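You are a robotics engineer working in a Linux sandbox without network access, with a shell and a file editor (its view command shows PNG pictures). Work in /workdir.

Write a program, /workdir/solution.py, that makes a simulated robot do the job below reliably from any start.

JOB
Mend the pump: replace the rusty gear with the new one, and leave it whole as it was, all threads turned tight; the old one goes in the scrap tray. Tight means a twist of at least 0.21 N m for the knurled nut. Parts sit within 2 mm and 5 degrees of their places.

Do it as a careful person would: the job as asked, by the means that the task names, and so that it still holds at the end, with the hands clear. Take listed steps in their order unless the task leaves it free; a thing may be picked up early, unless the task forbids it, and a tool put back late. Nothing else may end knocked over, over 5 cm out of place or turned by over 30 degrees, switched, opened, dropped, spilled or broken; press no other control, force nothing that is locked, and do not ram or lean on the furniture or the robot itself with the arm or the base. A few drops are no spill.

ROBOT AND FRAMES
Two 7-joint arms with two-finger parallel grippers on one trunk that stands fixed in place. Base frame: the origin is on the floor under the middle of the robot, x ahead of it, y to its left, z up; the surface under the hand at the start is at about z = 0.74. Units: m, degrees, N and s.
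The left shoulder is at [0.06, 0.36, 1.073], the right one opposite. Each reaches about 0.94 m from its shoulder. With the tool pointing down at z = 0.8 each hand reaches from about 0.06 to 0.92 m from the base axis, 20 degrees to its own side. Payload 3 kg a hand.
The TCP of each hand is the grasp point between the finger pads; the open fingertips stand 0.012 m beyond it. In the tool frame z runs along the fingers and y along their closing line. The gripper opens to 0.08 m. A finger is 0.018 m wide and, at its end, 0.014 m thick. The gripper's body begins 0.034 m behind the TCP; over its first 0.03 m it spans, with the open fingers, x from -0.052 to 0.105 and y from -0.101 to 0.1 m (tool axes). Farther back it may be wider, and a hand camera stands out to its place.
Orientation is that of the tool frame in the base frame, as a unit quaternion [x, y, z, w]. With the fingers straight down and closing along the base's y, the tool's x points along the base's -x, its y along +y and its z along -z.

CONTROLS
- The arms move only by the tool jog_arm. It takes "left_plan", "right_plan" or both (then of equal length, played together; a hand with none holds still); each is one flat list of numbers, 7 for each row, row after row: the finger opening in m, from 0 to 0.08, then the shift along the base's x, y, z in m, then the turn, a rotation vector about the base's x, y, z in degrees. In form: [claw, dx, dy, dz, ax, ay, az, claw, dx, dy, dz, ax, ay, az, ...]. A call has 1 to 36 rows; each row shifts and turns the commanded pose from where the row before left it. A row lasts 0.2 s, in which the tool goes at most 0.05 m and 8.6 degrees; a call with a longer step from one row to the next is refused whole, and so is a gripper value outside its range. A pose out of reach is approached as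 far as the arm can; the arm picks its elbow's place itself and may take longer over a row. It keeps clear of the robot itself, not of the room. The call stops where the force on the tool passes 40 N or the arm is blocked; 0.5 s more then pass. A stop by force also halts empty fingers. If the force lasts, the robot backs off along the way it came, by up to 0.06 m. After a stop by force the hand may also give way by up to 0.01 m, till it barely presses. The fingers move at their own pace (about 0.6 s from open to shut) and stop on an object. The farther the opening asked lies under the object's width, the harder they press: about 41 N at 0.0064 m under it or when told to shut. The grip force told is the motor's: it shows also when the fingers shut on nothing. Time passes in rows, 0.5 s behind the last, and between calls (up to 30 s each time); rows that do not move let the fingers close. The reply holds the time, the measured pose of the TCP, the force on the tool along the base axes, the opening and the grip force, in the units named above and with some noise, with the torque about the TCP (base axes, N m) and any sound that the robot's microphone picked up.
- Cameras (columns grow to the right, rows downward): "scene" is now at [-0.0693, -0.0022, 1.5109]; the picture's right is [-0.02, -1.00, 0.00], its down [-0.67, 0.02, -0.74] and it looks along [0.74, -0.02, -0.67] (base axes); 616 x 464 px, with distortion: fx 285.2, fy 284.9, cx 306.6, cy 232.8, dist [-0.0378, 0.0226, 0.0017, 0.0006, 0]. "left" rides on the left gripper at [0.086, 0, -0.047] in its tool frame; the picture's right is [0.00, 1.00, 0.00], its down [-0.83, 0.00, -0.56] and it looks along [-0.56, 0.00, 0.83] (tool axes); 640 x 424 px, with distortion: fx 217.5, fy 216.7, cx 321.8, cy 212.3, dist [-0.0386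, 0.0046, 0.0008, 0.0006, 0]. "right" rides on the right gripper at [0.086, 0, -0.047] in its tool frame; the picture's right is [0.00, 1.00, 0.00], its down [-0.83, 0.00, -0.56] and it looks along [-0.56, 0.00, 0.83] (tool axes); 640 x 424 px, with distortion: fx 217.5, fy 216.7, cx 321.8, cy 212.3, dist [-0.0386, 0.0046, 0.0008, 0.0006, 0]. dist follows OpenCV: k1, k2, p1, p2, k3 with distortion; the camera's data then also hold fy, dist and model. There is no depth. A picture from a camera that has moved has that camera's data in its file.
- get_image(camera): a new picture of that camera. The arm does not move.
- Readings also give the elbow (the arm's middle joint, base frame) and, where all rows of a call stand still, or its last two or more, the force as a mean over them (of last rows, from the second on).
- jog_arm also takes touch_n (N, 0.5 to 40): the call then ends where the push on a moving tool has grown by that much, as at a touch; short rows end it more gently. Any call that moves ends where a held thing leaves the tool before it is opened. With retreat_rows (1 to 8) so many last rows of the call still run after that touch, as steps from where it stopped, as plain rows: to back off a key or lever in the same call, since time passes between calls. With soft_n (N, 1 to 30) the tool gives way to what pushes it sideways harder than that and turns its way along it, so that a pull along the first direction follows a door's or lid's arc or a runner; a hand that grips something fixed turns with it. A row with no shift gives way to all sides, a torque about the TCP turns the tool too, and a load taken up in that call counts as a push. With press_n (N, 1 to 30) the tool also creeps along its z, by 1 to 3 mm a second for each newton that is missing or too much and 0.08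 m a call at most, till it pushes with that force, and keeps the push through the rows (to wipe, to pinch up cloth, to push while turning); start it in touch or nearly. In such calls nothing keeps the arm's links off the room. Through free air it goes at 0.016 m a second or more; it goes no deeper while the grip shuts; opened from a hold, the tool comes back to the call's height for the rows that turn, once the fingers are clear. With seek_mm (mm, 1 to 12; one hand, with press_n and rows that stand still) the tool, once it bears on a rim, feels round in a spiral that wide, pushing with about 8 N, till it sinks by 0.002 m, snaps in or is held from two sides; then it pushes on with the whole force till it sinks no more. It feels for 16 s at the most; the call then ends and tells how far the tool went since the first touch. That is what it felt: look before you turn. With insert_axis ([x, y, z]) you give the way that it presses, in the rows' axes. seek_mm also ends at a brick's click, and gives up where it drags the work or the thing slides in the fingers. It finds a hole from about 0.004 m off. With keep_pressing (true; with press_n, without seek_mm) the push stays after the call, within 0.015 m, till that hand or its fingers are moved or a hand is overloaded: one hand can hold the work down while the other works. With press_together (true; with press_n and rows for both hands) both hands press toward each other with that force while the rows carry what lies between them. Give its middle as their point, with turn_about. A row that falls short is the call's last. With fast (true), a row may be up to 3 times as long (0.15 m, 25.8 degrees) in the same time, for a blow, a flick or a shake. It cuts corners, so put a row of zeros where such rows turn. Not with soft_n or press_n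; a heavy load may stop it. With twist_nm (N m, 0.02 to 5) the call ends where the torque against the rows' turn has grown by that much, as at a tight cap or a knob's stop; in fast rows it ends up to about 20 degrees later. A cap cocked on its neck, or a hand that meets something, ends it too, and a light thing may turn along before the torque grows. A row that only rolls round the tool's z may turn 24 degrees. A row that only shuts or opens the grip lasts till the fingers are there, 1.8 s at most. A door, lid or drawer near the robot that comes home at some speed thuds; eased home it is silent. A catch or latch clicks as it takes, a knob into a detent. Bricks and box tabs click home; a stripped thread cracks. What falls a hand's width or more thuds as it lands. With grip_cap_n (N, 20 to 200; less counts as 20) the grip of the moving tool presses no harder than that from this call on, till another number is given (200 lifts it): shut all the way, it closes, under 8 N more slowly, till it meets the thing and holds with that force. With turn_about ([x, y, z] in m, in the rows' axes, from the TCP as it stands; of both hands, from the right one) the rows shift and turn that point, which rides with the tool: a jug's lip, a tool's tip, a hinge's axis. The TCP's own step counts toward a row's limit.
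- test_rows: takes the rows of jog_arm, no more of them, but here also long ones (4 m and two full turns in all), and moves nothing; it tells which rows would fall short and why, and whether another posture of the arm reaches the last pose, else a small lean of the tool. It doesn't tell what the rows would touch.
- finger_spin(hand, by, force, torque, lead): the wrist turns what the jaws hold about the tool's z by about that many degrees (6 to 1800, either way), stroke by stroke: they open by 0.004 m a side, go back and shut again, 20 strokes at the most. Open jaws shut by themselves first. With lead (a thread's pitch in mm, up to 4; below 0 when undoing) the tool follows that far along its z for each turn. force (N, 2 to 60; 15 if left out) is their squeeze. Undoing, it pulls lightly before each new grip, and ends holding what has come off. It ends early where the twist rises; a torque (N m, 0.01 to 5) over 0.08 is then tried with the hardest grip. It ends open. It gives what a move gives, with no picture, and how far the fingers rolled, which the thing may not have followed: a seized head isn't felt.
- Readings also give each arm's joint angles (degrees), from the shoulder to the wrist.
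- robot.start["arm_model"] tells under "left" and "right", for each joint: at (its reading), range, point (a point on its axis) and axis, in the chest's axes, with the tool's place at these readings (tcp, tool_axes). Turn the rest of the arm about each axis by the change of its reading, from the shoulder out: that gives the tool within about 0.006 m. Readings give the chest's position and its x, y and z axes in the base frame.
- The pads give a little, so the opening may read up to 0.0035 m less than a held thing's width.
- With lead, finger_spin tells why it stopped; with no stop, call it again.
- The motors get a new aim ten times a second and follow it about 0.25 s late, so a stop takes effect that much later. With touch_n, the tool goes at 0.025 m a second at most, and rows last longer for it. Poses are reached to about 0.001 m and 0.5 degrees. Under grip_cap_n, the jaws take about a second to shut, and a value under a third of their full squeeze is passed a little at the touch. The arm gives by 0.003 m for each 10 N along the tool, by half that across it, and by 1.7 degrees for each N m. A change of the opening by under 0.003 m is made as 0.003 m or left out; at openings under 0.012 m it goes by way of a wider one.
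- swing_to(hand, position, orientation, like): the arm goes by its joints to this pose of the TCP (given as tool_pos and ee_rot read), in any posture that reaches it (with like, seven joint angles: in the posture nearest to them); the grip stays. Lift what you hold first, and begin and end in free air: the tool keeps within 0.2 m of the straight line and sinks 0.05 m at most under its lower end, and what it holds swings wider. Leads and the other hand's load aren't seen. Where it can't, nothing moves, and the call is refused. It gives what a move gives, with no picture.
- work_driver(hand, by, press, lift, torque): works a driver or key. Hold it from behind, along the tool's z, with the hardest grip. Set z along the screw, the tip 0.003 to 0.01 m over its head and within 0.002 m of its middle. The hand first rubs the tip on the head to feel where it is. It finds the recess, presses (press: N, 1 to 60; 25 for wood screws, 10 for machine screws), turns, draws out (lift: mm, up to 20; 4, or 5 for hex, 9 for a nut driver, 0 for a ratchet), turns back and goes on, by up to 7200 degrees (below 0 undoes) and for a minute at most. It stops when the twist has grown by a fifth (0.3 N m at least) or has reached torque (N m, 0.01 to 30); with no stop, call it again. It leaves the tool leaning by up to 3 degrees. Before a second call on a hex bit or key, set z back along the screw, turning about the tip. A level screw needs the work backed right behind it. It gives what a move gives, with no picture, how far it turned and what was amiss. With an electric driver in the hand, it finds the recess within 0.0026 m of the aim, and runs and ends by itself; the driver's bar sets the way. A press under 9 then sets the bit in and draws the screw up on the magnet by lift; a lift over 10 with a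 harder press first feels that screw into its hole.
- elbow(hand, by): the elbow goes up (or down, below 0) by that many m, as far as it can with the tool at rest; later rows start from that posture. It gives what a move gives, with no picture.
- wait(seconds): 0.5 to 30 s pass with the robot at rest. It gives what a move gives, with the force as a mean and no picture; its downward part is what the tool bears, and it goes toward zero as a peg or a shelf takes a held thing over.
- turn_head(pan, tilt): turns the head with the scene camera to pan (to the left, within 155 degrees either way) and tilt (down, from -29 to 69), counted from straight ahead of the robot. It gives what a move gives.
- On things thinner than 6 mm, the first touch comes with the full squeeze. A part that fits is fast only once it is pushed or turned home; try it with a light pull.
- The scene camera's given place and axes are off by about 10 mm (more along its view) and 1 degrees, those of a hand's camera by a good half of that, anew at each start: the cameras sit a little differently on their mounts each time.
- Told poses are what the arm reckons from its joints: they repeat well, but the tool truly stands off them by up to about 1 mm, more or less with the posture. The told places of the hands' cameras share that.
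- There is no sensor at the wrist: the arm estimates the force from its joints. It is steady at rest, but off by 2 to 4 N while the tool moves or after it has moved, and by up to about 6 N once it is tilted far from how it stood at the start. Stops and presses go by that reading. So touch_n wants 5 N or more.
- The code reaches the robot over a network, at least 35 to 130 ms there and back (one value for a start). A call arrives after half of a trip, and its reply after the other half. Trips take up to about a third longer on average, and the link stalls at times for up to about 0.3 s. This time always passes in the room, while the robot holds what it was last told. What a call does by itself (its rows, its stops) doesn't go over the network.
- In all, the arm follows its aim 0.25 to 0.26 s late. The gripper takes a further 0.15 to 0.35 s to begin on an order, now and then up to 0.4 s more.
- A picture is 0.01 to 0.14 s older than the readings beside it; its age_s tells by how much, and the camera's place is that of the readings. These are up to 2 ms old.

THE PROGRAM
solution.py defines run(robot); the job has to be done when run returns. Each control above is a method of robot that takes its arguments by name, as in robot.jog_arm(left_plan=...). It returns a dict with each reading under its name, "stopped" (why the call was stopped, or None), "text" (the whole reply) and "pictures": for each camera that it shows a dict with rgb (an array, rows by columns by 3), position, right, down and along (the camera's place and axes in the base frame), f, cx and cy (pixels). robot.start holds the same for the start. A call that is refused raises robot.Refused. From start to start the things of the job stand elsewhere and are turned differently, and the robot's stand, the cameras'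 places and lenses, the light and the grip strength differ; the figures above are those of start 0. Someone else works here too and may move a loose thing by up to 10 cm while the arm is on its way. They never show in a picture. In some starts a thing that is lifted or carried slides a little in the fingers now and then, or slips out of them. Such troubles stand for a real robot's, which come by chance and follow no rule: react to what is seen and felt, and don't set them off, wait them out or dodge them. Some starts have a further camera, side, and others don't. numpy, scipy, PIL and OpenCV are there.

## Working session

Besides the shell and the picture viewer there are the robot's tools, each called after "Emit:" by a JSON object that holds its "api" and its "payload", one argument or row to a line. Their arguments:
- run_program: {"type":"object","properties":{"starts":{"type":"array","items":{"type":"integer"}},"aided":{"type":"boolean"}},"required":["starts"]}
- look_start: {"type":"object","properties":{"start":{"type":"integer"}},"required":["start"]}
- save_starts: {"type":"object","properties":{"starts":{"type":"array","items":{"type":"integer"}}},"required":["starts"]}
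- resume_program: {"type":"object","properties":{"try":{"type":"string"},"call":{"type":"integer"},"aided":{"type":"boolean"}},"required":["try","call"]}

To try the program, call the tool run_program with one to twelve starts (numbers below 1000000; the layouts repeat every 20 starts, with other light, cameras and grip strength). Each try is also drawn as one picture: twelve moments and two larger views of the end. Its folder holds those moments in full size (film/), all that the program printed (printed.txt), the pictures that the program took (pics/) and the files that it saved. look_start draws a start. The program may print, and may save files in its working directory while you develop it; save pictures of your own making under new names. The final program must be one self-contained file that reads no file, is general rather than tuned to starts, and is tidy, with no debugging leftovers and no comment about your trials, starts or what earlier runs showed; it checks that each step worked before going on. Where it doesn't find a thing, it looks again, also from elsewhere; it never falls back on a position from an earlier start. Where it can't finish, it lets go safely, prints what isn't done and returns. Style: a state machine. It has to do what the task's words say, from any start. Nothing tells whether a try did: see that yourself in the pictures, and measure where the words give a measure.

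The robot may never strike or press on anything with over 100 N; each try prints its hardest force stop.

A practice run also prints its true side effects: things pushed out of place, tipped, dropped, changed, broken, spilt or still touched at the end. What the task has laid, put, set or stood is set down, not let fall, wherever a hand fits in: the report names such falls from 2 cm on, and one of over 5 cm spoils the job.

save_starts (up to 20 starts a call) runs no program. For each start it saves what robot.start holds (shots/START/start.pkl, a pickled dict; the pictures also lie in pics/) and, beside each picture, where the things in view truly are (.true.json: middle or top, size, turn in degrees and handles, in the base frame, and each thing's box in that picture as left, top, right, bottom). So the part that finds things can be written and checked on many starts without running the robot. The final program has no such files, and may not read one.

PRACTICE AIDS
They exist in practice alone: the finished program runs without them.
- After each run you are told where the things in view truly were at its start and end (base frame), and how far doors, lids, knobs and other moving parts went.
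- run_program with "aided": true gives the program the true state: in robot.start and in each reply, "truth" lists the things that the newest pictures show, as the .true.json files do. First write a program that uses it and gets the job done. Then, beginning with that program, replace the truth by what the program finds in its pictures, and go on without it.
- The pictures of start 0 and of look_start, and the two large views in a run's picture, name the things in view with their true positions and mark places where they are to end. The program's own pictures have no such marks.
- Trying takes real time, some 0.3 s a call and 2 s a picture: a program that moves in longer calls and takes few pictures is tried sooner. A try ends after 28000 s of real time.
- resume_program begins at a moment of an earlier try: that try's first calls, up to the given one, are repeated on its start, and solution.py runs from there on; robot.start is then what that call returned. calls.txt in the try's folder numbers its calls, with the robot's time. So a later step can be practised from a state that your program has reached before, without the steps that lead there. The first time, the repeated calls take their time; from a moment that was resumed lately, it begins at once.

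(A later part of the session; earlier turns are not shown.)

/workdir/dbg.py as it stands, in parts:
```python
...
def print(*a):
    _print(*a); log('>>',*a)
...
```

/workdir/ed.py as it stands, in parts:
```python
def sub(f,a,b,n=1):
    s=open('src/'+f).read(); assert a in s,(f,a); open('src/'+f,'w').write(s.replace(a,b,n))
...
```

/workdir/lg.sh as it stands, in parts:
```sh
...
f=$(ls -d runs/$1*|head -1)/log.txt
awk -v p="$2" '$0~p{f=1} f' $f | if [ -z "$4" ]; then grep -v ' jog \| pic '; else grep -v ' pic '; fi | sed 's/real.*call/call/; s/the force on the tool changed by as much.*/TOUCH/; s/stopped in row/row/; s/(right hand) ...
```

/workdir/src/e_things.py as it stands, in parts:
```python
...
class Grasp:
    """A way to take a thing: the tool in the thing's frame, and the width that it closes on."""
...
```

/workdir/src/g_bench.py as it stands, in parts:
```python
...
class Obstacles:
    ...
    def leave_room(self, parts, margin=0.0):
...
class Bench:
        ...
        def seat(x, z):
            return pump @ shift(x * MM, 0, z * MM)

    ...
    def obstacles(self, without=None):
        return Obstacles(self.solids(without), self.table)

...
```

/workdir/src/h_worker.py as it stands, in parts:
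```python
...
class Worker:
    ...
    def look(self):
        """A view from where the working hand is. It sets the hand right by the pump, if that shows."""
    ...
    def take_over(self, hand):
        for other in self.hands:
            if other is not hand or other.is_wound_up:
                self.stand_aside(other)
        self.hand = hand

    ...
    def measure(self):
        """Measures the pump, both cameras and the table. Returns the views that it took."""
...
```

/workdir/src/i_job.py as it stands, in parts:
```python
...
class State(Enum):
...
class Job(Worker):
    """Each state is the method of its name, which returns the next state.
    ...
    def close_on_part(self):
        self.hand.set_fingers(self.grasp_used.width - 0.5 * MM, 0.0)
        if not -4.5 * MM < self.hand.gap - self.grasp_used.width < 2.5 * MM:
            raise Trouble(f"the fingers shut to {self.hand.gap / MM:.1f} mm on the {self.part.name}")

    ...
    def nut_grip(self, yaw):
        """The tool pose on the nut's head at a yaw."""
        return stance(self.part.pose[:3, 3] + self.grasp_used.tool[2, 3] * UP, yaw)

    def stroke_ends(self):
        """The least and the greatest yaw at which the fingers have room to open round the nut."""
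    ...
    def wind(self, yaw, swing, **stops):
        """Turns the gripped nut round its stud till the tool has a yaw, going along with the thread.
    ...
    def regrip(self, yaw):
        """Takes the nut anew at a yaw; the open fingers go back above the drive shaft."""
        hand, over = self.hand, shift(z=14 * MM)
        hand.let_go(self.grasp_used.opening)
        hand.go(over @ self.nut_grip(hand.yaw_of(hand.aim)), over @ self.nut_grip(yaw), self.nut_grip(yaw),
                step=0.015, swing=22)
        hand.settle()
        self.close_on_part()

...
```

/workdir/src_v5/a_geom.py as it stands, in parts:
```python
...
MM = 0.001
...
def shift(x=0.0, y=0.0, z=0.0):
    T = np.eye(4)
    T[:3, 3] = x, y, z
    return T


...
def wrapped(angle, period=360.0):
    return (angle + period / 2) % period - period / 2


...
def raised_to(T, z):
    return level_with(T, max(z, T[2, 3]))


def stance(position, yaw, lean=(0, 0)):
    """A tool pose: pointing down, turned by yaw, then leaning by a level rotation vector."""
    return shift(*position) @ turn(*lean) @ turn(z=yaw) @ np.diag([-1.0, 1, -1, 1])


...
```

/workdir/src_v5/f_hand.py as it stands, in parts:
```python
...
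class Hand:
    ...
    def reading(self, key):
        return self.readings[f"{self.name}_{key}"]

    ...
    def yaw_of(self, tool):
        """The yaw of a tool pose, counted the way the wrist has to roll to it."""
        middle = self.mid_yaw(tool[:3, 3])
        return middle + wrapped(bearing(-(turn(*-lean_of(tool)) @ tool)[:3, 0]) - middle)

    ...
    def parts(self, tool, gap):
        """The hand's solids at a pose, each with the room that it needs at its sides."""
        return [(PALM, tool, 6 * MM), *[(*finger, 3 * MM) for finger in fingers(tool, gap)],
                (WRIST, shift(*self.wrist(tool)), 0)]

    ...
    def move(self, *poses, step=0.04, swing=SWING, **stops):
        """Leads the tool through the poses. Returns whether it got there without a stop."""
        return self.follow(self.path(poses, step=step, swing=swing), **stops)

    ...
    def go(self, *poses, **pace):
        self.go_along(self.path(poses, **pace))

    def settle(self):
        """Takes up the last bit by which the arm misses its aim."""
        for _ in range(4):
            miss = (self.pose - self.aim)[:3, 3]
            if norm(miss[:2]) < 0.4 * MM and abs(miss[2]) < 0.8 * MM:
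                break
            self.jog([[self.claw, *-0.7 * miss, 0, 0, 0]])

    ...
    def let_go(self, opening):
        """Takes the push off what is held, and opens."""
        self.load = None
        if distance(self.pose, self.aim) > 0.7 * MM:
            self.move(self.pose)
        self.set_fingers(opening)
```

```bash
cd /workdir && grep -v ' pic ' runs/040_start97/log.txt | grep -B9 -A9 'Trouble in SCREW' | sed 's/0\.[0-9]*@[0-9]* 0\.[0-9]*@[0-9]* |/|/; s/  */ /g; s/real.*call/call/' | cut -c1-210; grep -n 'twist_nm' runs/040_start75/log.txt | tail -7 | sed 's/  */ /g' | cut -c1-190
```

```text
1189.3 jog r 48 {'twist_nm': 0.25} (630.2,-91.7,840.2) yaw -83.7 lean [-0.4 -0.1] gap 27.7 F [ 0.8 -0.1 -3.7] err [-0. 0.1 0.2] q 73 50 -54 106 50 52 79 
1189.3 wound True est z 832.5 grip 43.6 | truth-est [-0.3 -0.2 -0.3] tilt 0 yaw 104.0
1191.0 jog r 1 (630.0,-91.9,840.9) yaw -83.7 lean [-0.4 -0.1] gap 38.8 F [ 1. -1.5 -1.6] err [-0.2 -0.1 0.9] q 73 50 -54 106 50 52 79 
1196.8 jog r 26 (630.4,-92.1,840.5) yaw 223.9 lean [-0.2 0.2] gap 38.8 F [ 1.4 0.2 -0.1] err [ 0.2 -0.3 0.5] q 27 32 -2 109 2 39 -200 
1203.0 jog r 2 (630.3,-92.0,840.6) yaw 223.9 lean [-0.2 0.2] gap 28.1 F [1.4 0.5 0. ] err [ 0.1 -0.2 0.6] q 28 32 -2 109 2 39 -200 
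1204.8 jog r 48 {'twist_nm': 0.25} (630.4,-92.1,840.6) yaw 199.1 lean [-0. 0.2] gap 28.1 F [ 1.3 -0.3 -1.1] err [0. 0. 0.] q 32 32 -7 109 6 39 -178 STOP stopped in row 6 (right hand): the torque grew by the amo
1204.8 wound False est z 832.5 grip 44.0 | truth-est [-0.3 -0.2 -0.2] tilt 0 yaw 79.0
1206.0 jog r 1 (629.9,-90.1,840.7) yaw 199.9 lean [0.2 0.3] gap 38.8 F [ 2. 1.8 -2. ] err [-0.5 2. 0.1] q 32 32 -7 109 6 39 -179 
1207.4 jog r 12 (630.9,-90.9,850.4) yaw 200.1 lean [0.3 0.2] gap 39.1 F [ 1.8 -0.8 -1.6] err [0. 0. 0.] q 32 32 -7 109 6 40 -179 STOP stopped in row 4 (right hand): the force on the tool passed its limit at 40 
1207.4 >> Trouble in SCREW: the right hand stopped in row 4 (right hand): the force on the tool passed its limit at 40 N (the readings are from after the stop); the commanded pose is now the measured one
1207.4 == RECOVER shaft-side nut SEAT call 533
1207.4 == RELEASE shaft-side nut SEAT call 533
1208.2 jog r 1 (630.9,-90.7,850.5) yaw 200.1 lean [0.3 0.2] gap 39.1 F [ 1.7 -0.9 -1.5] err [0. 0.2 0.1] q 32 32 -7 109 6 40 -179 
1209.6 jog r 4 (630.8,-91.0,865.5) yaw 200.1 lean [0.3 0.1] gap 39.1 F [ 1.7 -0.6 -1.4] err [-0.1 -0.1 0.4] q 32 30 -7 109 6 41 -179 
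1209.6 == LOCATE shaft-side nut SEAT call 535
1212.1 jog r 9 (593.5,-108.7,912.2) yaw 198.3 lean [-0.1 -0.1] gap 79.4 F [ 2.5 -1.8 0.2] err [-0.5 0.1 -0. ] q 32 19 -8 118 4 43 -175 
1212.1 anchor [ 0.2 -0.1 0.3]
1216.4 jog r 17 (593.7,-108.9,912.2) yaw 121.5 lean [0.1 0.1] gap 79.4 F [ 1.8 -1.8 -3.2] err [-0.3 -0.1 -0. ] q 43 20 -18 118 9 43 -103 
1216.4 anchor [-0.2 -0. 0.4]
812:1335.6 jog r 48 {'twist_nm': 0.25} (629.7,8.0,840.1) yaw 219.3 lean [ 0.1 -0.2] gap 28.0 F [ 3. 1.4 -1.8] err [0. 0. 0.] q 27 39 7 97 -6 44 -182 STOP stopped in row 5 (right hand): the t
818:1344.3 jog r 33 {'twist_nm': 0.7} (629.5,8.0,839.3) yaw 221.1 lean [-0.2 0.2] gap 28.0 F [ 3. 1.8 -1.9] err [0. 0. 0.] q 26 40 8 96 -8 44 -184 STOP stopped in row 8 (right hand): the tor
823:1350.4 jog r 13 {'twist_nm': 0.25} (629.6,8.1,839.4) yaw 231.3 lean [-0. 0.1] gap 27.8 F [ 0.7 0.7 -3. ] err [0. 0. 0.] q 23 40 11 96 -10 45 -192 STOP stopped in row 3 (right hand): the 
828:1357.5 jog r 33 {'twist_nm': 0.7} (629.6,8.2,839.0) yaw 228.3 lean [-0.2 0.2] gap 27.8 F [ 0.7 1.1 -2.5] err [0. 0. 0.] q 24 40 11 96 -10 45 -190 STOP stopped in row 4 (right hand): the 
836:1371.3 jog r 13 {'twist_nm': 0.25} (629.4,7.7,839.2) yaw 231.7 lean [-0.3 0. ] gap 28.0 F [ 1.4 -1.5 -1.7] err [0. 0. 0.] q 22 40 12 96 -11 45 -192 STOP stopped in row 3 (right hand): th
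841:1379.3 jog r 33 {'twist_nm': 0.7} (629.6,7.9,839.4) yaw 227.2 lean [-0.1 -0. ] gap 27.8 F [ 1.7 -1.3 -1.2] err [0. 0. 0.] q 23 40 12 96 -11 45 -188 STOP stopped in row 5 (right hand): th
848:1391.9 jog r 13 {'twist_nm': 0.25} (629.8,8.1,839.1) yaw 231.8 lean [-0.1 -0.1] gap 28.0 F [ 3.8 1.4 -2.6] err [0. 0. 0.] q 22 40 13 96 -12 45 -192 STOP stopped in row 3 (right hand): th
```

```bash
cd /workdir && cat > /tmp/e.py <<'P'
from ed import *
sub('i_job.py',"""        \"\"\"Takes the nut anew at a yaw; the open fingers go back above the drive shaft.\"\"\"
        hand, over = self.hand, shift(z=14 * MM)
        hand.let_go(self.grasp_used.opening)
        hand.go(over @ self.nut_grip(hand.yaw_of(hand.aim)), over @ self.nut_grip(yaw), self.nut_grip(yaw),
                step=0.015, swing=22)
""","""        \"\"\"Takes the nut anew at a yaw.

        Beside the drive shaft the fingers open only a little; they go back above it.
        \"\"\"
        hand, grasp, over = self.hand, self.grasp_used, shift(z=14 * MM)
        roomy = self.bench.obstacles(self.part).leave_room(hand.parts(hand.aim, grasp.opening))
        hand.let_go(grasp.opening if roomy else grasp.width + 4 * MM)
        hand.go(over @ self.nut_grip(hand.yaw_of(hand.aim)), step=0.015)
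        hand.claw = grasp.opening
        hand.go(over @ self.nut_grip(yaw), self.nut_grip(yaw), step=0.015, swing=22)
""")
P
PYTHONPATH=.:$PYTHONPATH python3 /tmp/e.py; cp dbg.py dbg_after.py; cp dbg_plain.py dbg.py && cat >> dbg.py <<'P'
def _tn(nut):
    c=[t for t in _TRUTH.get('now',[]) if t['name']=='knurled nut' and norm(np.array(t['centre'][:2])-nut.seat[:2,3])<0.01]
    return -wrapped(c[0]['yaw']+90) if c else None
def _sv(job):
    job.measure(); job.take_over(job.hands[0]); h=job.hand; nut=job.bench.nuts[1]; job.surveyed=True
    job.part=nut; job.grasp_used=Grasp(stance((0,0,23.5*MM),0),28,11,0); nut.pose=nut.seat
    y0=job.stroke_ends()[1]
    h.claw=job.grasp_used.opening; h.go(raised_to(h.aim,0.95)); h.go(raised_to(job.nut_grip(y0),0.95)); h.go(raised_to(job.nut_grip(y0),0.88)); job.look()
    h.move(job.nut_grip(y0),step=0.004,touch_n=8); h.go(job.nut_grip(y0)); h.settle(); job.close_on_part()
    for by in (60,50,40,30,20,60,60,60,60,60):
        job.wind(y0-by,swing=2); _print('CURVE',by,h.reading('gripper_force'),_tn(nut),file=_LOG); job.regrip(y0)
    h.let_go(job.grasp_used.opening); h.go(raised_to(h.aim,0.95))
    return State.END
Job.survey=_sv
P
./build.sh dbg
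```

```text
2390 lines
```

Emit:
{"api": "run_program", "payload": {
  "starts": [94,91,97],
  "aided": true
}}

```text
start 94: the program ran to its end; ended at 224 s after 103 calls; force stops 0; side effects: none; picture: runs/041_start94/film.png
truly, at the start (base frame, m): drive gear middle [0.73, -0.131, 0.798], turned -90.0 degrees; new gear middle [0.718, -0.348, 0.767], turned -40.0 degrees; wear plate middle [0.73, -0.15, 0.798], turned -90.0 degrees; pump cover middle [0.73, -0.15, 0.813], turned -90.0 degrees; knurled nut middle [0.73, -0.092, 0.832], turned -90.0 degrees; knurled nut middle [0.73, -0.208, 0.832], turned -90.0 degrees; scrap top [0.78, 0.15, 0.744], turned -90.0 degrees; scrap tray middle [0.78, 0.15, 0.755], turned -90.0 degrees
truly, at the end (base frame, m): drive gear middle [0.73, -0.131, 0.799], turned -81.0 degrees; new gear middle [0.718, -0.348, 0.767], turned -40.0 degrees; wear plate middle [0.73, -0.15, 0.798], turned -90.0 degrees; pump cover middle [0.73, -0.15, 0.813], turned -90.0 degrees; knurled nut middle [0.73, -0.092, 0.832], turned -153.0 degrees; knurled nut middle [0.73, -0.208, 0.832], turned -90.0 degrees; scrap top [0.78, 0.15, 0.744], turned -90.0 degrees; scrap tray middle [0.78, 0.15, 0.755], turned -90.0 degrees; gear pump leaflet middle [0.998, -0.244, 0.873], turned -101.0 degrees; gear block middle [0.79, -0.39, 0.752], turned -90.0 degrees
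Not done: not in place, or not tight: rusty gear, new gear

start 91: the program ran to its end; ended at 224 s after 108 calls; force stops 0; side effects: none; picture: runs/041_start91/film.png
truly, at the start (base frame, m): drive gear middle [0.63, -0.081, 0.798], turned -90.0 degrees; new gear middle [0.777, -0.342, 0.767], turned -131.0 degrees; wear plate middle [0.63, -0.1, 0.798], turned -90.0 degrees; pump cover middle [0.63, -0.1, 0.813], turned -90.0 degrees; knurled nut middle [0.63, -0.042, 0.832], turned -90.0 degrees; knurled nut middle [0.63, -0.158, 0.832], turned -90.0 degrees; scrap top [0.68, 0.2, 0.744], turned -90.0 degrees; scrap tray middle [0.68, 0.2, 0.755], turned -90.0 degrees; gear block middle [0.69, -0.34, 0.752], turned -90.0 degrees
truly, at the end (base frame, m): drive gear middle [0.63, -0.081, 0.799], turned -88.0 degrees; new gear middle [0.777, -0.342, 0.767], turned -131.0 degrees; wear plate middle [0.63, -0.1, 0.798], turned -90.0 degrees; pump cover middle [0.63, -0.1, 0.813], turned -90.0 degrees; knurled nut middle [0.63, -0.042, 0.832], turned -152.0 degrees; knurled nut middle [0.63, -0.158, 0.832], turned -90.0 degrees; scrap top [0.68, 0.2, 0.744], turned -90.0 degrees; scrap tray middle [0.68, 0.2, 0.755], turned -90.0 degrees; gear pump leaflet middle [0.964, -0.13, 0.873], turned -93.0 degrees; gear block middle [0.69, -0.34, 0.752], turned -90.0 degrees
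Not done: not in place, or not tight: rusty gear, new gear

start 97: the program ran to its end; ended at 209 s after 89 calls; force stops 0; side effects: none; picture: runs/041_start97/film.png
truly, at the start (base frame, m): drive gear middle [0.63, -0.131, 0.798], turned -90.0 degrees; new gear middle [0.845, -0.366, 0.767], turned -55.0 degrees; wear plate middle [0.63, -0.15, 0.798], turned -90.0 degrees; pump cover middle [0.63, -0.15, 0.813], turned -90.0 degrees; knurled nut middle [0.63, -0.092, 0.832], turned -90.0 degrees; knurled nut middle [0.63, -0.208, 0.832], turned -90.0 degrees; scrap top [0.68, 0.15, 0.744], turned -90.0 degrees; scrap tray middle [0.68, 0.15, 0.755], turned -90.0 degrees; gear block middle [0.69, -0.39, 0.752], turned -90.0 degrees; gear pump leaflet middle [0.907, -0.036, 0.873], turned -101.0 degrees
truly, at the end (base frame, m): drive gear middle [0.63, -0.131, 0.799], turned -88.0 degrees; new gear middle [0.845, -0.366, 0.767], turned -55.0 degrees; wear plate middle [0.63, -0.15, 0.798], turned -90.0 degrees; pump cover middle [0.63, -0.15, 0.813], turned -90.0 degrees; knurled nut middle [0.63, -0.092, 0.832], turned -149.0 degrees; knurled nut middle [0.63, -0.208, 0.832], turned -90.0 degrees; scrap top [0.68, 0.15, 0.744], turned -90.0 degrees; gear pump leaflet middle [0.907, -0.036, 0.873], turned -101.0 degrees; scrap tray middle [0.68, 0.15, 0.755], turned -90.0 degrees; gear block middle [0.69, -0.39, 0.752], turned -90.0 degrees
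Not done: not in place, or not tight: rusty gear, new gear
```

```bash
cd /workdir && cp clean_v2.py solution.py; for s in 94 91 97; do echo -n "$s: "; grep CURVE runs/041_start$s/log.txt | awk '{printf "%s(%s):%d ",$2,$3,$4}'; echo; done; grep -h -o 'heard: .*' runs/041*/log.txt; grep ' jog ' runs/041_start94/log.txt | tail -n +22 | head -24 | sed 's/ q .*//; s/lean \[[^]]*\]//; s/  */ /g'
```

```text
94: 60(47.0):37 50(47.0):41 40(46.8):44 30(47.3):46 20(47.1):48 60(46.7):51 60(47.1):54 60(47.0):57 60(47.2):60 60(47.1):63 
91: 60(46.3):37 50(46.1):41 40(46.4):44 30(45.8):46 20(45.8):47 60(46.1):51 60(46.0):54 60(45.6):57 60(44.9):59 60(46.3):62 
97: 60(44.2):34 50(43.9):38 40(43.9):41 30(44.1):44 20(44.3):45 60(44.1):48 60(44.0):51 60(44.0):54 60(44.2):56 60(43.7):59 
 85.8 jog r 10 (730.1,-92.2,840.0) yaw 220.7 gap 39.0 F [-0.9 -0.5 1.3] err [-0.1 0.3 0.2]
 87.0 jog r 2 (730.4,-92.5,840.0) yaw 220.7 gap 27.9 F [-2.5 -1.4 3.5] err [0.2 0. 0.2]
 93.2 jog r 28 (729.6,-92.4,840.3) yaw 172.0 gap 28.0 F [-1.5 0.9 0.1] err [-0.6 0.1 0.5]
 94.2 jog r 2 (729.6,-92.4,840.3) yaw 171.9 gap 28.0 F [ 2.1 1.6 -0.2] err [0. 0. 0.]
 95.2 jog r 1 (729.5,-92.2,840.4) yaw 172.0 gap 32.0 F [-0.3 0.1 -1.2] err [-0.1 0.2 0.1]
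 96.6 jog r 4 (729.9,-92.3,853.8) yaw 172.0 gap 32.0 F [ 0. -1.4 -0.5] err [-0.3 0.2 0. ]
 99.1 jog r 10 (730.4,-92.1,840.4) yaw 220.9 gap 39.0 F [-1.3 -1.6 1.8] err [0.2 0.4 0.6]
 99.9 jog r 1 (730.4,-92.3,839.2) yaw 220.9 gap 39.0 F [-1.1 -1.3 1.7] err [ 0.2 0.2 -0.6]
 101.3 jog r 2 (730.5,-92.4,839.2) yaw 220.7 gap 27.7 F [ 1.8 -0.4 1.7] err [ 0.3 0.1 -0.6]
 106.5 jog r 23 (729.9,-92.7,839.3) yaw 182.1 gap 27.9 F [1.3 1.3 0.8] err [-0.3 -0.2 -0.5]
 107.6 jog r 1 (729.8,-92.7,839.2) yaw 180.9 gap 31.9 F [-0.2 -0.2 0.1] err [-0.4 -0.2 -0.6]
 109.0 jog r 4 (729.6,-92.9,853.2) yaw 180.9 gap 31.9 F [ 0.7 -1.1 -0.6] err [-0.6 -0.4 -0.6]
 111.4 jog r 9 (730.5,-92.2,839.3) yaw 220.9 gap 38.9 F [-1.8 -2. 0.9] err [ 0.3 0.3 -0.5]
 112.2 jog r 1 (730.1,-93.2,839.7) yaw 220.9 gap 38.9 F [-1.5 -1.7 0.5] err [-0.1 -0.7 -0.1]
 113.0 jog r 1 (730.4,-92.2,839.8) yaw 220.9 gap 38.9 F [-1.8 -1.8 0.5] err [0.2 0.3 0. ]
 114.4 jog r 2 (730.6,-92.4,839.7) yaw 220.9 gap 27.9 F [-0.4 -3.2 1.2] err [ 0.4 0.1 -0.1]
 118.6 jog r 18 (730.1,-92.7,839.8) yaw 191.9 gap 28.0 F [-1.1 -1.5 -0.4] err [-0.1 -0.2 0. ]
 119.8 jog r 1 (730.1,-92.8,839.8) yaw 190.8 gap 32.0 F [-0.9 -1.2 -0.4] err [-0.1 -0.3 0. ]
 121.1 jog r 4 (730.1,-92.9,854.0) yaw 190.8 gap 32.0 F [-1. -1.1 0.7] err [-0.1 -0.4 0.2]
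 123.5 jog r 9 (730.1,-92.6,840.2) yaw 220.9 gap 39.0 F [ 0.5 -1.4 0.6] err [-0.1 -0.1 0.4]
 124.9 jog r 2 (730.2,-92.7,840.1) yaw 220.9 gap 28.0 F [ 2. -0.1 0.4] err [-0. -0.2 0.3]
 128.1 jog r 13 (730.0,-92.8,840.2) yaw 201.9 gap 27.9 F [1.6 0.4 0.2] err [-0.2 -0.3 0.4]
 129.2 jog r 1 (730.0,-92.8,840.1) yaw 200.7 gap 31.9 F [0.2 0.5 0.7] err [-0.2 -0.3 0.3]
 130.6 jog r 4 (730.3,-92.7,854.0) yaw 200.7 gap 31.9 F [-0.3 -0.6 -0.7] err [ 0.1 -0.2 0.2]
```

```bash
cd /workdir && cat build.sh && ./build.sh && wc -l solution.py && awk 'length>108' solution.py | wc -l && grep -n -i -E 'debug|dbg|truth|trial|start [0-9]|earlier run|open\(|imwrite|savez|pickle' solution.py | head -20; python3 -c "import ast;ast.parse(open('solution.py').read());print('ok')"; diff clean_v2.py solution.py
```

```text
#!/bin/bash
# build.sh [dbg]
cd /workdir
python3 - "$1" <<'P'
import glob,sys
s='\n\n'.join(open(f).read().rstrip('\n')+'\n' for f in sorted(glob.glob('src/*.py')))
if sys.argv[1]: s+=open('dbg.py').read()
compile(s,'s','exec'); open('solution.py','w').write(s); print(len(s.split('\n')),'lines')
P
2275 lines
2274 solution.py
0
ok
1752c1752
<         """Measures how the load sits in the fingers now. Returns the view, and whether it shows."""
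---
>         """Measures how the load sits in the fingers now. Returns the view, and its likeness there."""
1758c1758
<         return view, likeness > LIKELY
---
>         return view, likeness
1768c1768,1769
< SNUG, FIRM = 0.25, 0.5      # twists (N m) that end the running down and the tightening of a nut
---
> # Twists (N m) at which a nut is snug, is stiff while it is run down fast, and is firmly tight.
> SNUG, STIFF, FIRM = 0.25, 0.5, 0.7
1976,1977c1977,1978
<         landing = self.landing(hand, pick, inverse(self.grasp_used.tool), obstacles)
<         if landing is None:
---
>         self.target = self.landing(hand, pick, inverse(self.grasp_used.tool), obstacles)
>         if self.target is None:
1980c1981
<         return hand.can_pass(pick, landing @ self.grasp_used.tool)
---
>         return hand.can_pass(pick, self.target @ self.grasp_used.tool)
2048,2050c2049,2054
<         hand = self.hand
<         self.target = self.landing(hand, hand.aim, hand.grip, self.bench.obstacles(self.part))
<         if self.target is None:
---
>         hand, planned = self.hand, inverse(self.grasp_used.tool)
>         as_planned = distance(hand.grip, planned) < 1.5 * MM and twist_between(hand.grip, planned) < 2
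>         landing = self.landing(hand, hand.aim, hand.grip, self.bench.obstacles(self.part))
>         if landing is not None:
>             self.target = landing
>         elif self.goal is not Goal.TABLE or self.giving_up_load or not as_planned:
2061,2062c2065,2066
<         view, shows = self.look_at_load()
<         if not shows:
---
>         view, likeness = self.look_at_load()
>         if likeness < (LIKELY if self.goal is Goal.SEAT else HINT):
2145,2149c2149,2158
<         """Takes the nut anew at a yaw; the open fingers go back above the drive shaft."""
<         hand, over = self.hand, shift(z=14 * MM)
<         hand.let_go(self.grasp_used.opening)
<         hand.go(over @ self.nut_grip(hand.yaw_of(hand.aim)), over @ self.nut_grip(yaw), self.nut_grip(yaw),
<                 step=0.015, swing=22)
---
>         """Takes the nut anew at a yaw.
> 
>         Beside the drive shaft the fingers open only a little; they go back above it.
>         """
>         hand, grasp, over = self.hand, self.grasp_used, shift(z=14 * MM)
>         roomy = self.bench.obstacles(self.part).leave_room(hand.parts(hand.aim, grasp.opening))
>         hand.let_go(grasp.opening if roomy else grasp.width + 4 * MM)
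>         hand.go(over @ self.nut_grip(hand.yaw_of(hand.aim)), step=0.015)
>         hand.claw = grasp.opening
>         hand.go(over @ self.nut_grip(yaw), self.nut_grip(yaw), step=0.015, swing=22)
2185c2194
<                 stopped = not self.wind(least, swing=22, twist_nm=FIRM)
---
>                 stopped = not self.wind(least, swing=22, twist_nm=STIFF)
```

```bash
cd /workdir && cp solution.py clean_v3.py
```

```text
(no output)
```

Emit:
{"api": "run_program", "payload": {
  "starts": [210,211,212,213,214,215,216,217,218,219]
}}

```text
start 210: the program ran to its end; ended at 1291 s after 614 calls; force stops 0; side effects: none; picture: runs/042_start210/film.png
truly, at the start (base frame, m): drive gear middle [0.68, -0.181, 0.798], turned -90.0 degrees; new gear middle [0.824, -0.543, 0.767], turned 68.0 degrees; wear plate middle [0.68, -0.2, 0.798], turned -90.0 degrees; pump cover middle [0.68, -0.2, 0.813], turned -90.0 degrees; knurled nut middle [0.68, -0.142, 0.832], turned -90.0 degrees; knurled nut middle [0.68, -0.258, 0.832], turned -90.0 degrees; scrap top [0.73, 0.1, 0.744], turned -90.0 degrees; scrap tray middle [0.73, 0.1, 0.755], turned -90.0 degrees; gear pump leaflet middle [0.959, -0.092, 0.873], turned -82.0 degrees
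truly, at the end (base frame, m): drive gear middle [0.68, -0.181, 0.799], turned -91.0 degrees; wear plate middle [0.68, -0.2, 0.798], turned -90.0 degrees; pump cover middle [0.68, -0.2, 0.813], turned -90.0 degrees; knurled nut middle [0.68, -0.142, 0.832], turned -124.0 degrees; knurled nut middle [0.68, -0.258, 0.832], turned -50.0 degrees; rusty gear middle [0.713, 0.07, 0.771], turned -105.0 degrees; scrap top [0.73, 0.1, 0.744], turned -90.0 degrees
The right hand takes the shaft-side nut to the table.
The right hand takes the far nut to the table.
The right hand takes the cover to the table.
The right hand takes the wear plate to the table.
The right hand takes the rusty gear to the tray.
The right hand takes the new gear to its seat.
The right hand takes the wear plate to its seat.
The right hand takes the cover to its seat.
The right hand takes the far nut to its seat.
The right hand takes the shaft-side nut to its seat.
Done: the new gear is in, the pump is whole and tight, the rusty gear is in the tray.

start 211: the program ran to its end; ended at 1438 s after 656 calls; force stops 0; side effects: none; picture: runs/042_start211/film.png
truly, at the start (base frame, m): drive gear middle [0.63, -0.081, 0.798], turned -90.0 degrees; new gear middle [0.777, -0.342, 0.767], turned -131.0 degrees; wear plate middle [0.63, -0.1, 0.798], turned -90.0 degrees; pump cover middle [0.63, -0.1, 0.813], turned -90.0 degrees; knurled nut middle [0.63, -0.042, 0.832], turned -90.0 degrees; knurled nut middle [0.63, -0.158, 0.832], turned -90.0 degrees; scrap top [0.68, 0.2, 0.744], turned -90.0 degrees; scrap tray middle [0.68, 0.2, 0.755], turned -90.0 degrees; gear block middle [0.69, -0.34, 0.752], turned -90.0 degrees
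truly, at the end (base frame, m): drive gear middle [0.63, -0.081, 0.799], turned -90.0 degrees; wear plate middle [0.63, -0.1, 0.798], turned -90.0 degrees; pump cover middle [0.63, -0.1, 0.813], turned -90.0 degrees; knurled nut middle [0.63, -0.042, 0.832], turned 73.0 degrees; knurled nut middle [0.63, -0.158, 0.832], turned 30.0 degrees; rusty gear middle [0.684, 0.169, 0.768], turned -35.0 degrees; scrap top [0.68, 0.2, 0.744], turned -90.0 degrees
The right hand takes the shaft-side nut to the table.
The right hand takes the far nut to the table.
The right hand takes the cover to the table.
The right hand takes the wear plate to the table.
The right hand takes the rusty gear to the tray.
Trouble in CARRY: the right hand stopped in row 21 (right hand): the held thing left the tool; the commanded pose is now the measured one
The left hand takes the rusty gear to the tray.
The rusty gear is no longer where it was.
The left hand takes the rusty gear to the tray.
The right hand takes the new gear to its seat.
The right hand takes the wear plate to its seat.
The right hand takes the cover to its seat.
Trouble in LIFT: the right hand stopped in row 7 (right hand): the held thing left the tool; the commanded pose is now the measured one
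The right hand takes the cover to its seat.
The right hand takes the far nut to its seat.
The right hand takes the shaft-side nut to its seat.
Done: the new gear is in, the pump is whole and tight, the rusty gear is in the tray.

start 212: the program ran to its end; ended at 1326 s after 599 calls; force stops 0; side effects: none; picture: runs/042_start212/film.png
truly, at the start (base frame, m): drive gear middle [0.63, -0.081, 0.798], turned -90.0 degrees; new gear middle [0.733, -0.112, 0.767], turned -104.0 degrees; wear plate middle [0.63, -0.1, 0.798], turned -90.0 degrees; pump cover middle [0.63, -0.1, 0.813], turned -90.0 degrees; knurled nut middle [0.63, -0.042, 0.832], turned -90.0 degrees; knurled nut middle [0.63, -0.158, 0.832], turned -90.0 degrees; scrap top [0.68, 0.2, 0.744], turned -90.0 degrees; gear block middle [0.69, -0.34, 0.752], turned -90.0 degrees; scrap tray middle [0.68, 0.2, 0.755], turned -90.0 degrees; gear pump leaflet middle [0.92, -0.127, 0.873], turned -87.0 degrees
truly, at the end (base frame, m): drive gear middle [0.63, -0.081, 0.799], turned -90.0 degrees; new gear middle [0.63, -0.119, 0.787], turned -173.0 degrees; wear plate middle [0.63, -0.1, 0.798], turned -90.0 degrees; pump cover middle [0.63, -0.1, 0.813], turned -90.0 degrees; knurled nut middle [0.63, -0.042, 0.832], turned 82.0 degrees; knurled nut middle [0.63, -0.158, 0.832], turned 52.0 degrees; rusty gear middle [0.681, 0.171, 0.771], turned -105.0 degrees; scrap top [0.68, 0.2, 0.744], turned -90.0 degrees
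The right hand takes the shaft-side nut to the table.
The right hand takes the far nut to the table.
The right hand takes the cover to the table.
The right hand takes the wear plate to the table.
The right hand takes the rusty gear to the tray.
The right hand takes the new gear to its seat.
The right hand takes the wear plate to its seat.
The right hand takes the cover to its seat.
The right hand takes the far nut to its seat.
The right hand takes the shaft-side nut to its seat.
Done: the new gear is in, the pump is whole and tight, the rusty gear is in the tray.

start 213: the program ran to its end; ended at 1382 s after 614 calls; force stops 0; side effects: none; picture: runs/042_start213/film.png
truly, at the start (base frame, m): drive gear middle [0.68, 0.019, 0.798], turned -90.0 degrees; new gear middle [0.798, 0.093, 0.767], turned -139.0 degrees; wear plate middle [0.68, 0.0, 0.798], turned -90.0 degrees; pump cover middle [0.68, 0.0, 0.813], turned -90.0 degrees; knurled nut middle [0.68, 0.058, 0.832], turned -90.0 degrees; knurled nut middle [0.68, -0.058, 0.832], turned -90.0 degrees; scrap top [0.73, 0.3, 0.744], turned -90.0 degrees; scrap tray middle [0.73, 0.3, 0.755], turned -90.0 degrees; gear block middle [0.74, -0.24, 0.752], turned -90.0 degrees
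truly, at the end (base frame, m): drive gear middle [0.68, 0.019, 0.799], turned -88.0 degrees; wear plate middle [0.68, 0.0, 0.798], turned -90.0 degrees; pump cover middle [0.68, 0.0, 0.813], turned -90.0 degrees; knurled nut middle [0.68, 0.058, 0.832], turned -82.0 degrees; knurled nut middle [0.68, -0.058, 0.832], turned 82.0 degrees; rusty gear middle [0.73, 0.3, 0.771], turned -76.0 degrees; scrap top [0.73, 0.3, 0.744], turned -90.0 degrees
The right hand takes the shaft-side nut to the table.
The right hand takes the far nut to the table.
The right hand takes the cover to the table.
The right hand takes the wear plate to the table.
The left hand takes the rusty gear to the tray.
The left hand takes the new gear to its seat.
The right hand takes the wear plate to its seat.
The right hand takes the cover to its seat.
The right hand takes the far nut to its seat.
The right hand takes the shaft-side nut to its seat.
Done: the new gear is in, the pump is whole and tight, the rusty gear is in the tray.

start 214: the program ran to its end; ended at 1314 s after 633 calls; force stops 0; side effects: none; picture: runs/042_start214/film.png
truly, at the start (base frame, m): drive gear middle [0.73, -0.131, 0.798], turned -90.0 degrees; new gear middle [0.718, -0.348, 0.767], turned -40.0 degrees; wear plate middle [0.73, -0.15, 0.798], turned -90.0 degrees; pump cover middle [0.73, -0.15, 0.813], turned -90.0 degrees; knurled nut middle [0.73, -0.092, 0.832], turned -90.0 degrees; knurled nut middle [0.73, -0.208, 0.832], turned -90.0 degrees; scrap top [0.78, 0.15, 0.744], turned -90.0 degrees; scrap tray middle [0.78, 0.15, 0.755], turned -90.0 degrees
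truly, at the end (base frame, m): drive gear middle [0.73, -0.131, 0.799], turned -90.0 degrees; new gear middle [0.73, -0.169, 0.787], turned -7.0 degrees; wear plate middle [0.73, -0.15, 0.798], turned -90.0 degrees; pump cover middle [0.73, -0.15, 0.813], turned -90.0 degrees; knurled nut middle [0.73, -0.092, 0.832], turned -29.0 degrees; knurled nut middle [0.73, -0.208, 0.832], turned 80.0 degrees; rusty gear middle [0.783, 0.119, 0.771], turned 179.0 degrees; scrap top [0.78, 0.15, 0.744], turned -90.0 degrees
The right hand takes the shaft-side nut to the table.
The right hand takes the far nut to the table.
The right hand takes the cover to the table.
The right hand takes the wear plate to the table.
The right hand takes the rusty gear to the tray.
The right hand takes the new gear to its seat.
The right hand takes the wear plate to its seat.
The right hand takes the cover to its seat.
The right hand takes the far nut to its seat.
The right hand takes the shaft-side nut to the table.
The right hand takes the shaft-side nut to its seat.
Done: the new gear is in, the pump is whole and tight, the rusty gear is in the tray.

start 215: the program ran to its end; ended at 1673 s after 724 calls; force stops 2, the hardest at 58 N; side effects: none; picture: runs/042_start215/film.png
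truly, at the start (base frame, m): drive gear middle [0.63, -0.031, 0.798], turned -90.0 degrees; new gear middle [0.739, -0.129, 0.767], turned -21.0 degrees; wear plate middle [0.63, -0.05, 0.798], turned -90.0 degrees; pump cover middle [0.63, -0.05, 0.813], turned -90.0 degrees; knurled nut middle [0.63, 0.008, 0.832], turned -90.0 degrees; knurled nut middle [0.63, -0.108, 0.832], turned -90.0 degrees; scrap top [0.68, 0.25, 0.744], turned -90.0 degrees; gear block middle [0.69, -0.29, 0.752], turned -90.0 degrees; scrap tray middle [0.68, 0.25, 0.755], turned -90.0 degrees
truly, at the end (base frame, m): drive gear middle [0.63, -0.031, 0.799], turned -89.0 degrees; new gear middle [0.63, -0.07, 0.787], turned -173.0 degrees; wear plate middle [0.63, -0.05, 0.798], turned -90.0 degrees; pump cover middle [0.63, -0.05, 0.813], turned -90.0 degrees; knurled nut middle [0.63, 0.008, 0.832], turned 101.0 degrees; knurled nut middle [0.63, -0.108, 0.832], turned 157.0 degrees; rusty gear middle [0.665, 0.221, 0.771], turned 164.0 degrees; scrap top [0.68, 0.25, 0.744], turned -90.0 degrees
The right hand takes the shaft-side nut to the table.
The right hand takes the far nut to the table.
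The right hand takes the cover to the table.
The right hand takes the wear plate to the table.
Trouble in RELEASE: the right hand stopped in row 2 (right hand): the force on the tool passed its limit at 58 N (the readings are from after the stop); the commanded pose is now the measured one
The right hand takes the rusty gear to the tray.
The right hand takes the new gear to the table.
The right hand takes the new gear to its seat.
Trouble in LIFT: the right hand stopped in row 6 (right hand): the held thing left the tool; the commanded pose is now the measured one
The right hand takes the new gear to its seat.
The right hand takes the wear plate to its seat.
The right hand takes the cover to its seat.
The right hand takes the far nut to its seat.
The right hand takes the shaft-side nut to its seat.
Done: the new gear is in, the pump is whole and tight, the rusty gear is in the tray.

start 216: the program ran to its end; ended at 1532 s after 685 calls; force stops 0; side effects: none; picture: runs/042_start216/film.png
truly, at the start (base frame, m): drive gear middle [0.63, -0.081, 0.798], turned -90.0 degrees; new gear middle [0.731, -0.079, 0.767], turned -176.0 degrees; wear plate middle [0.63, -0.1, 0.798], turned -90.0 degrees; pump cover middle [0.63, -0.1, 0.813], turned -90.0 degrees; knurled nut middle [0.63, -0.042, 0.832], turned -90.0 degrees; knurled nut middle [0.63, -0.158, 0.832], turned -90.0 degrees; scrap top [0.68, 0.2, 0.744], turned -90.0 degrees; gear block middle [0.69, -0.34, 0.752], turned -90.0 degrees; scrap tray middle [0.68, 0.2, 0.755], turned -90.0 degrees
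truly, at the end (base frame, m): drive gear middle [0.63, -0.081, 0.799], turned -90.0 degrees; new gear middle [0.63, -0.119, 0.787], turned -173.0 degrees; wear plate middle [0.63, -0.1, 0.798], turned -90.0 degrees; pump cover middle [0.63, -0.1, 0.813], turned -90.0 degrees; knurled nut middle [0.63, -0.042, 0.832], turned 116.0 degrees; knurled nut middle [0.63, -0.158, 0.832], turned 138.0 degrees; rusty gear middle [0.68, 0.171, 0.771], turned 74.0 degrees; scrap top [0.68, 0.2, 0.744], turned -90.0 degrees
The right hand takes the shaft-side nut to the table.
Trouble in CARRY: the right hand stopped in row 24 (right hand): the held thing left the tool; the commanded pose is now the measured one
The right hand takes the far nut to the table.
The right hand takes the cover to the table.
The right hand takes the wear plate to the table.
The right hand takes the rusty gear to the tray.
The right hand takes the new gear to its seat.
The right hand takes the wear plate to its seat.
The right hand takes the cover to its seat.
The right hand takes the far nut to its seat.
The right hand takes the shaft-side nut to the table.
Trouble in CARRY: the right hand stopped in row 10 (right hand): the held thing left the tool; the commanded pose is now the measured one
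The right hand takes the shaft-side nut to the table.
The right hand takes the shaft-side nut to the table.
The right hand takes the shaft-side nut to its seat.
Done: the new gear is in, the pump is whole and tight, the rusty gear is in the tray.

start 217: the program ran to its end; ended at 1221 s after 573 calls; force stops 0; side effects: none; picture: runs/042_start217/film.png
truly, at the start (base frame, m): drive gear middle [0.63, -0.131, 0.798], turned -90.0 degrees; new gear middle [0.845, -0.366, 0.767], turned -55.0 degrees; wear plate middle [0.63, -0.15, 0.798], turned -90.0 degrees; pump cover middle [0.63, -0.15, 0.813], turned -90.0 degrees; knurled nut middle [0.63, -0.092, 0.832], turned -90.0 degrees; knurled nut middle [0.63, -0.208, 0.832], turned -90.0 degrees; scrap top [0.68, 0.15, 0.744], turned -90.0 degrees; scrap tray middle [0.68, 0.15, 0.755], turned -90.0 degrees; gear block middle [0.69, -0.39, 0.752], turned -90.0 degrees; gear pump leaflet middle [0.907, -0.036, 0.873], turned -101.0 degrees
truly, at the end (base frame, m): drive gear middle [0.63, -0.131, 0.798], turned -89.0 degrees; new gear middle [0.63, -0.17, 0.787], turned -64.0 degrees; wear plate middle [0.63, -0.15, 0.798], turned -90.0 degrees; pump cover middle [0.63, -0.15, 0.813], turned -90.0 degrees; knurled nut middle [0.63, -0.092, 0.832], turned 87.0 degrees; knurled nut middle [0.63, -0.208, 0.832], turned 78.0 degrees; rusty gear middle [0.68, 0.12, 0.771], turned -90.0 degrees; scrap top [0.68, 0.15, 0.744], turned -90.0 degrees
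The right hand takes the shaft-side nut to the table.
The right hand takes the far nut to the table.
The right hand takes the cover to the table.
The right hand takes the wear plate to the table.
The right hand takes the rusty gear to the tray.
The right hand takes the new gear to its seat.
The right hand takes the wear plate to its seat.
The right hand takes the cover to its seat.
The right hand takes the far nut to its seat.
The right hand takes the shaft-side nut to its seat.
Done: the new gear is in, the pump is whole and tight, the rusty gear is in the tray.

start 218: the program ran to its end; ended at 1256 s after 623 calls; force stops 0; side effects: none; picture: runs/042_start218/film.png
truly, at the start (base frame, m): drive gear middle [0.63, -0.131, 0.798], turned -90.0 degrees; new gear middle [0.588, -0.367, 0.767], turned -71.0 degrees; wear plate middle [0.63, -0.15, 0.798], turned -90.0 degrees; pump cover middle [0.63, -0.15, 0.813], turned -90.0 degrees; knurled nut middle [0.63, -0.092, 0.832], turned -90.0 degrees; knurled nut middle [0.63, -0.208, 0.832], turned -90.0 degrees; scrap top [0.68, 0.15, 0.744], turned -90.0 degrees; scrap tray middle [0.68, 0.15, 0.755], turned -90.0 degrees; gear block middle [0.69, -0.39, 0.752], turned -90.0 degrees
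truly, at the end (base frame, m): drive gear middle [0.63, -0.131, 0.799], turned -89.0 degrees; new gear middle [0.63, -0.17, 0.787], turned -62.0 degrees; wear plate middle [0.63, -0.15, 0.798], turned -90.0 degrees; pump cover middle [0.63, -0.15, 0.813], turned -90.0 degrees; knurled nut middle [0.63, -0.092, 0.832], turned 122.0 degrees; knurled nut middle [0.63, -0.208, 0.832], turned 88.0 degrees; rusty gear middle [0.68, 0.12, 0.771], turned -90.0 degrees; scrap top [0.68, 0.15, 0.744], turned -90.0 degrees
The right hand takes the shaft-side nut to the table.
The right hand takes the far nut to the table.
The right hand takes the cover to the table.
The right hand takes the wear plate to the table.
The right hand takes the rusty gear to the tray.
The right hand takes the new gear to its seat.
The right hand takes the wear plate to its seat.
The right hand takes the cover to its seat.
The right hand takes the far nut to its seat.
The right hand takes the shaft-side nut to its seat.
Done: the new gear is in, the pump is whole and tight, the rusty gear is in the tray.

start 219: the program ran to its end; ended at 1484 s after 668 calls; force stops 0; side effects: none; picture: runs/042_start219/film.png
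truly, at the start (base frame, m): drive gear middle [0.73, -0.131, 0.798], turned -90.0 degrees; new gear middle [0.801, -0.514, 0.767], turned -20.0 degrees; wear plate middle [0.73, -0.15, 0.798], turned -90.0 degrees; pump cover middle [0.73, -0.15, 0.813], turned -90.0 degrees; knurled nut middle [0.73, -0.092, 0.832], turned -90.0 degrees; knurled nut middle [0.73, -0.208, 0.832], turned -90.0 degrees; scrap top [0.78, 0.15, 0.744], turned -90.0 degrees; scrap tray middle [0.78, 0.15, 0.755], turned -90.0 degrees; gear block middle [0.79, -0.39, 0.752], turned -90.0 degrees
truly, at the end (base frame, m): drive gear middle [0.73, -0.131, 0.799], turned -91.0 degrees; wear plate middle [0.73, -0.15, 0.798], turned -90.0 degrees; pump cover middle [0.73, -0.15, 0.813], turned -90.0 degrees; knurled nut middle [0.73, -0.092, 0.832], turned 117.0 degrees; knurled nut middle [0.73, -0.208, 0.832], turned 72.0 degrees; rusty gear middle [0.78, 0.122, 0.771], turned 180.0 degrees; scrap top [0.78, 0.15, 0.744], turned -90.0 degrees
The right hand takes the shaft-side nut to the table.
The right hand takes the far nut to the table.
The right hand takes the cover to the table.
The right hand takes the wear plate to the table.
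The right hand takes the rusty gear to the tray.
The right hand takes the new gear to its seat.
The right hand takes the wear plate to its seat.
The right hand takes the cover to its seat.
The right hand takes the far nut to its seat.
The right hand takes the shaft-side nut to its seat.
The shaft-side nut has not got to its seat; trying again.
The shaft-side nut has not got to its seat; trying again.
Trouble in LOWER: the shaft-side nut cannot be put in its seat as it is held
The right hand takes the shaft-side nut to its seat.
Done: the new gear is in, the pump is whole and tight, the rusty gear is in the tray.
```

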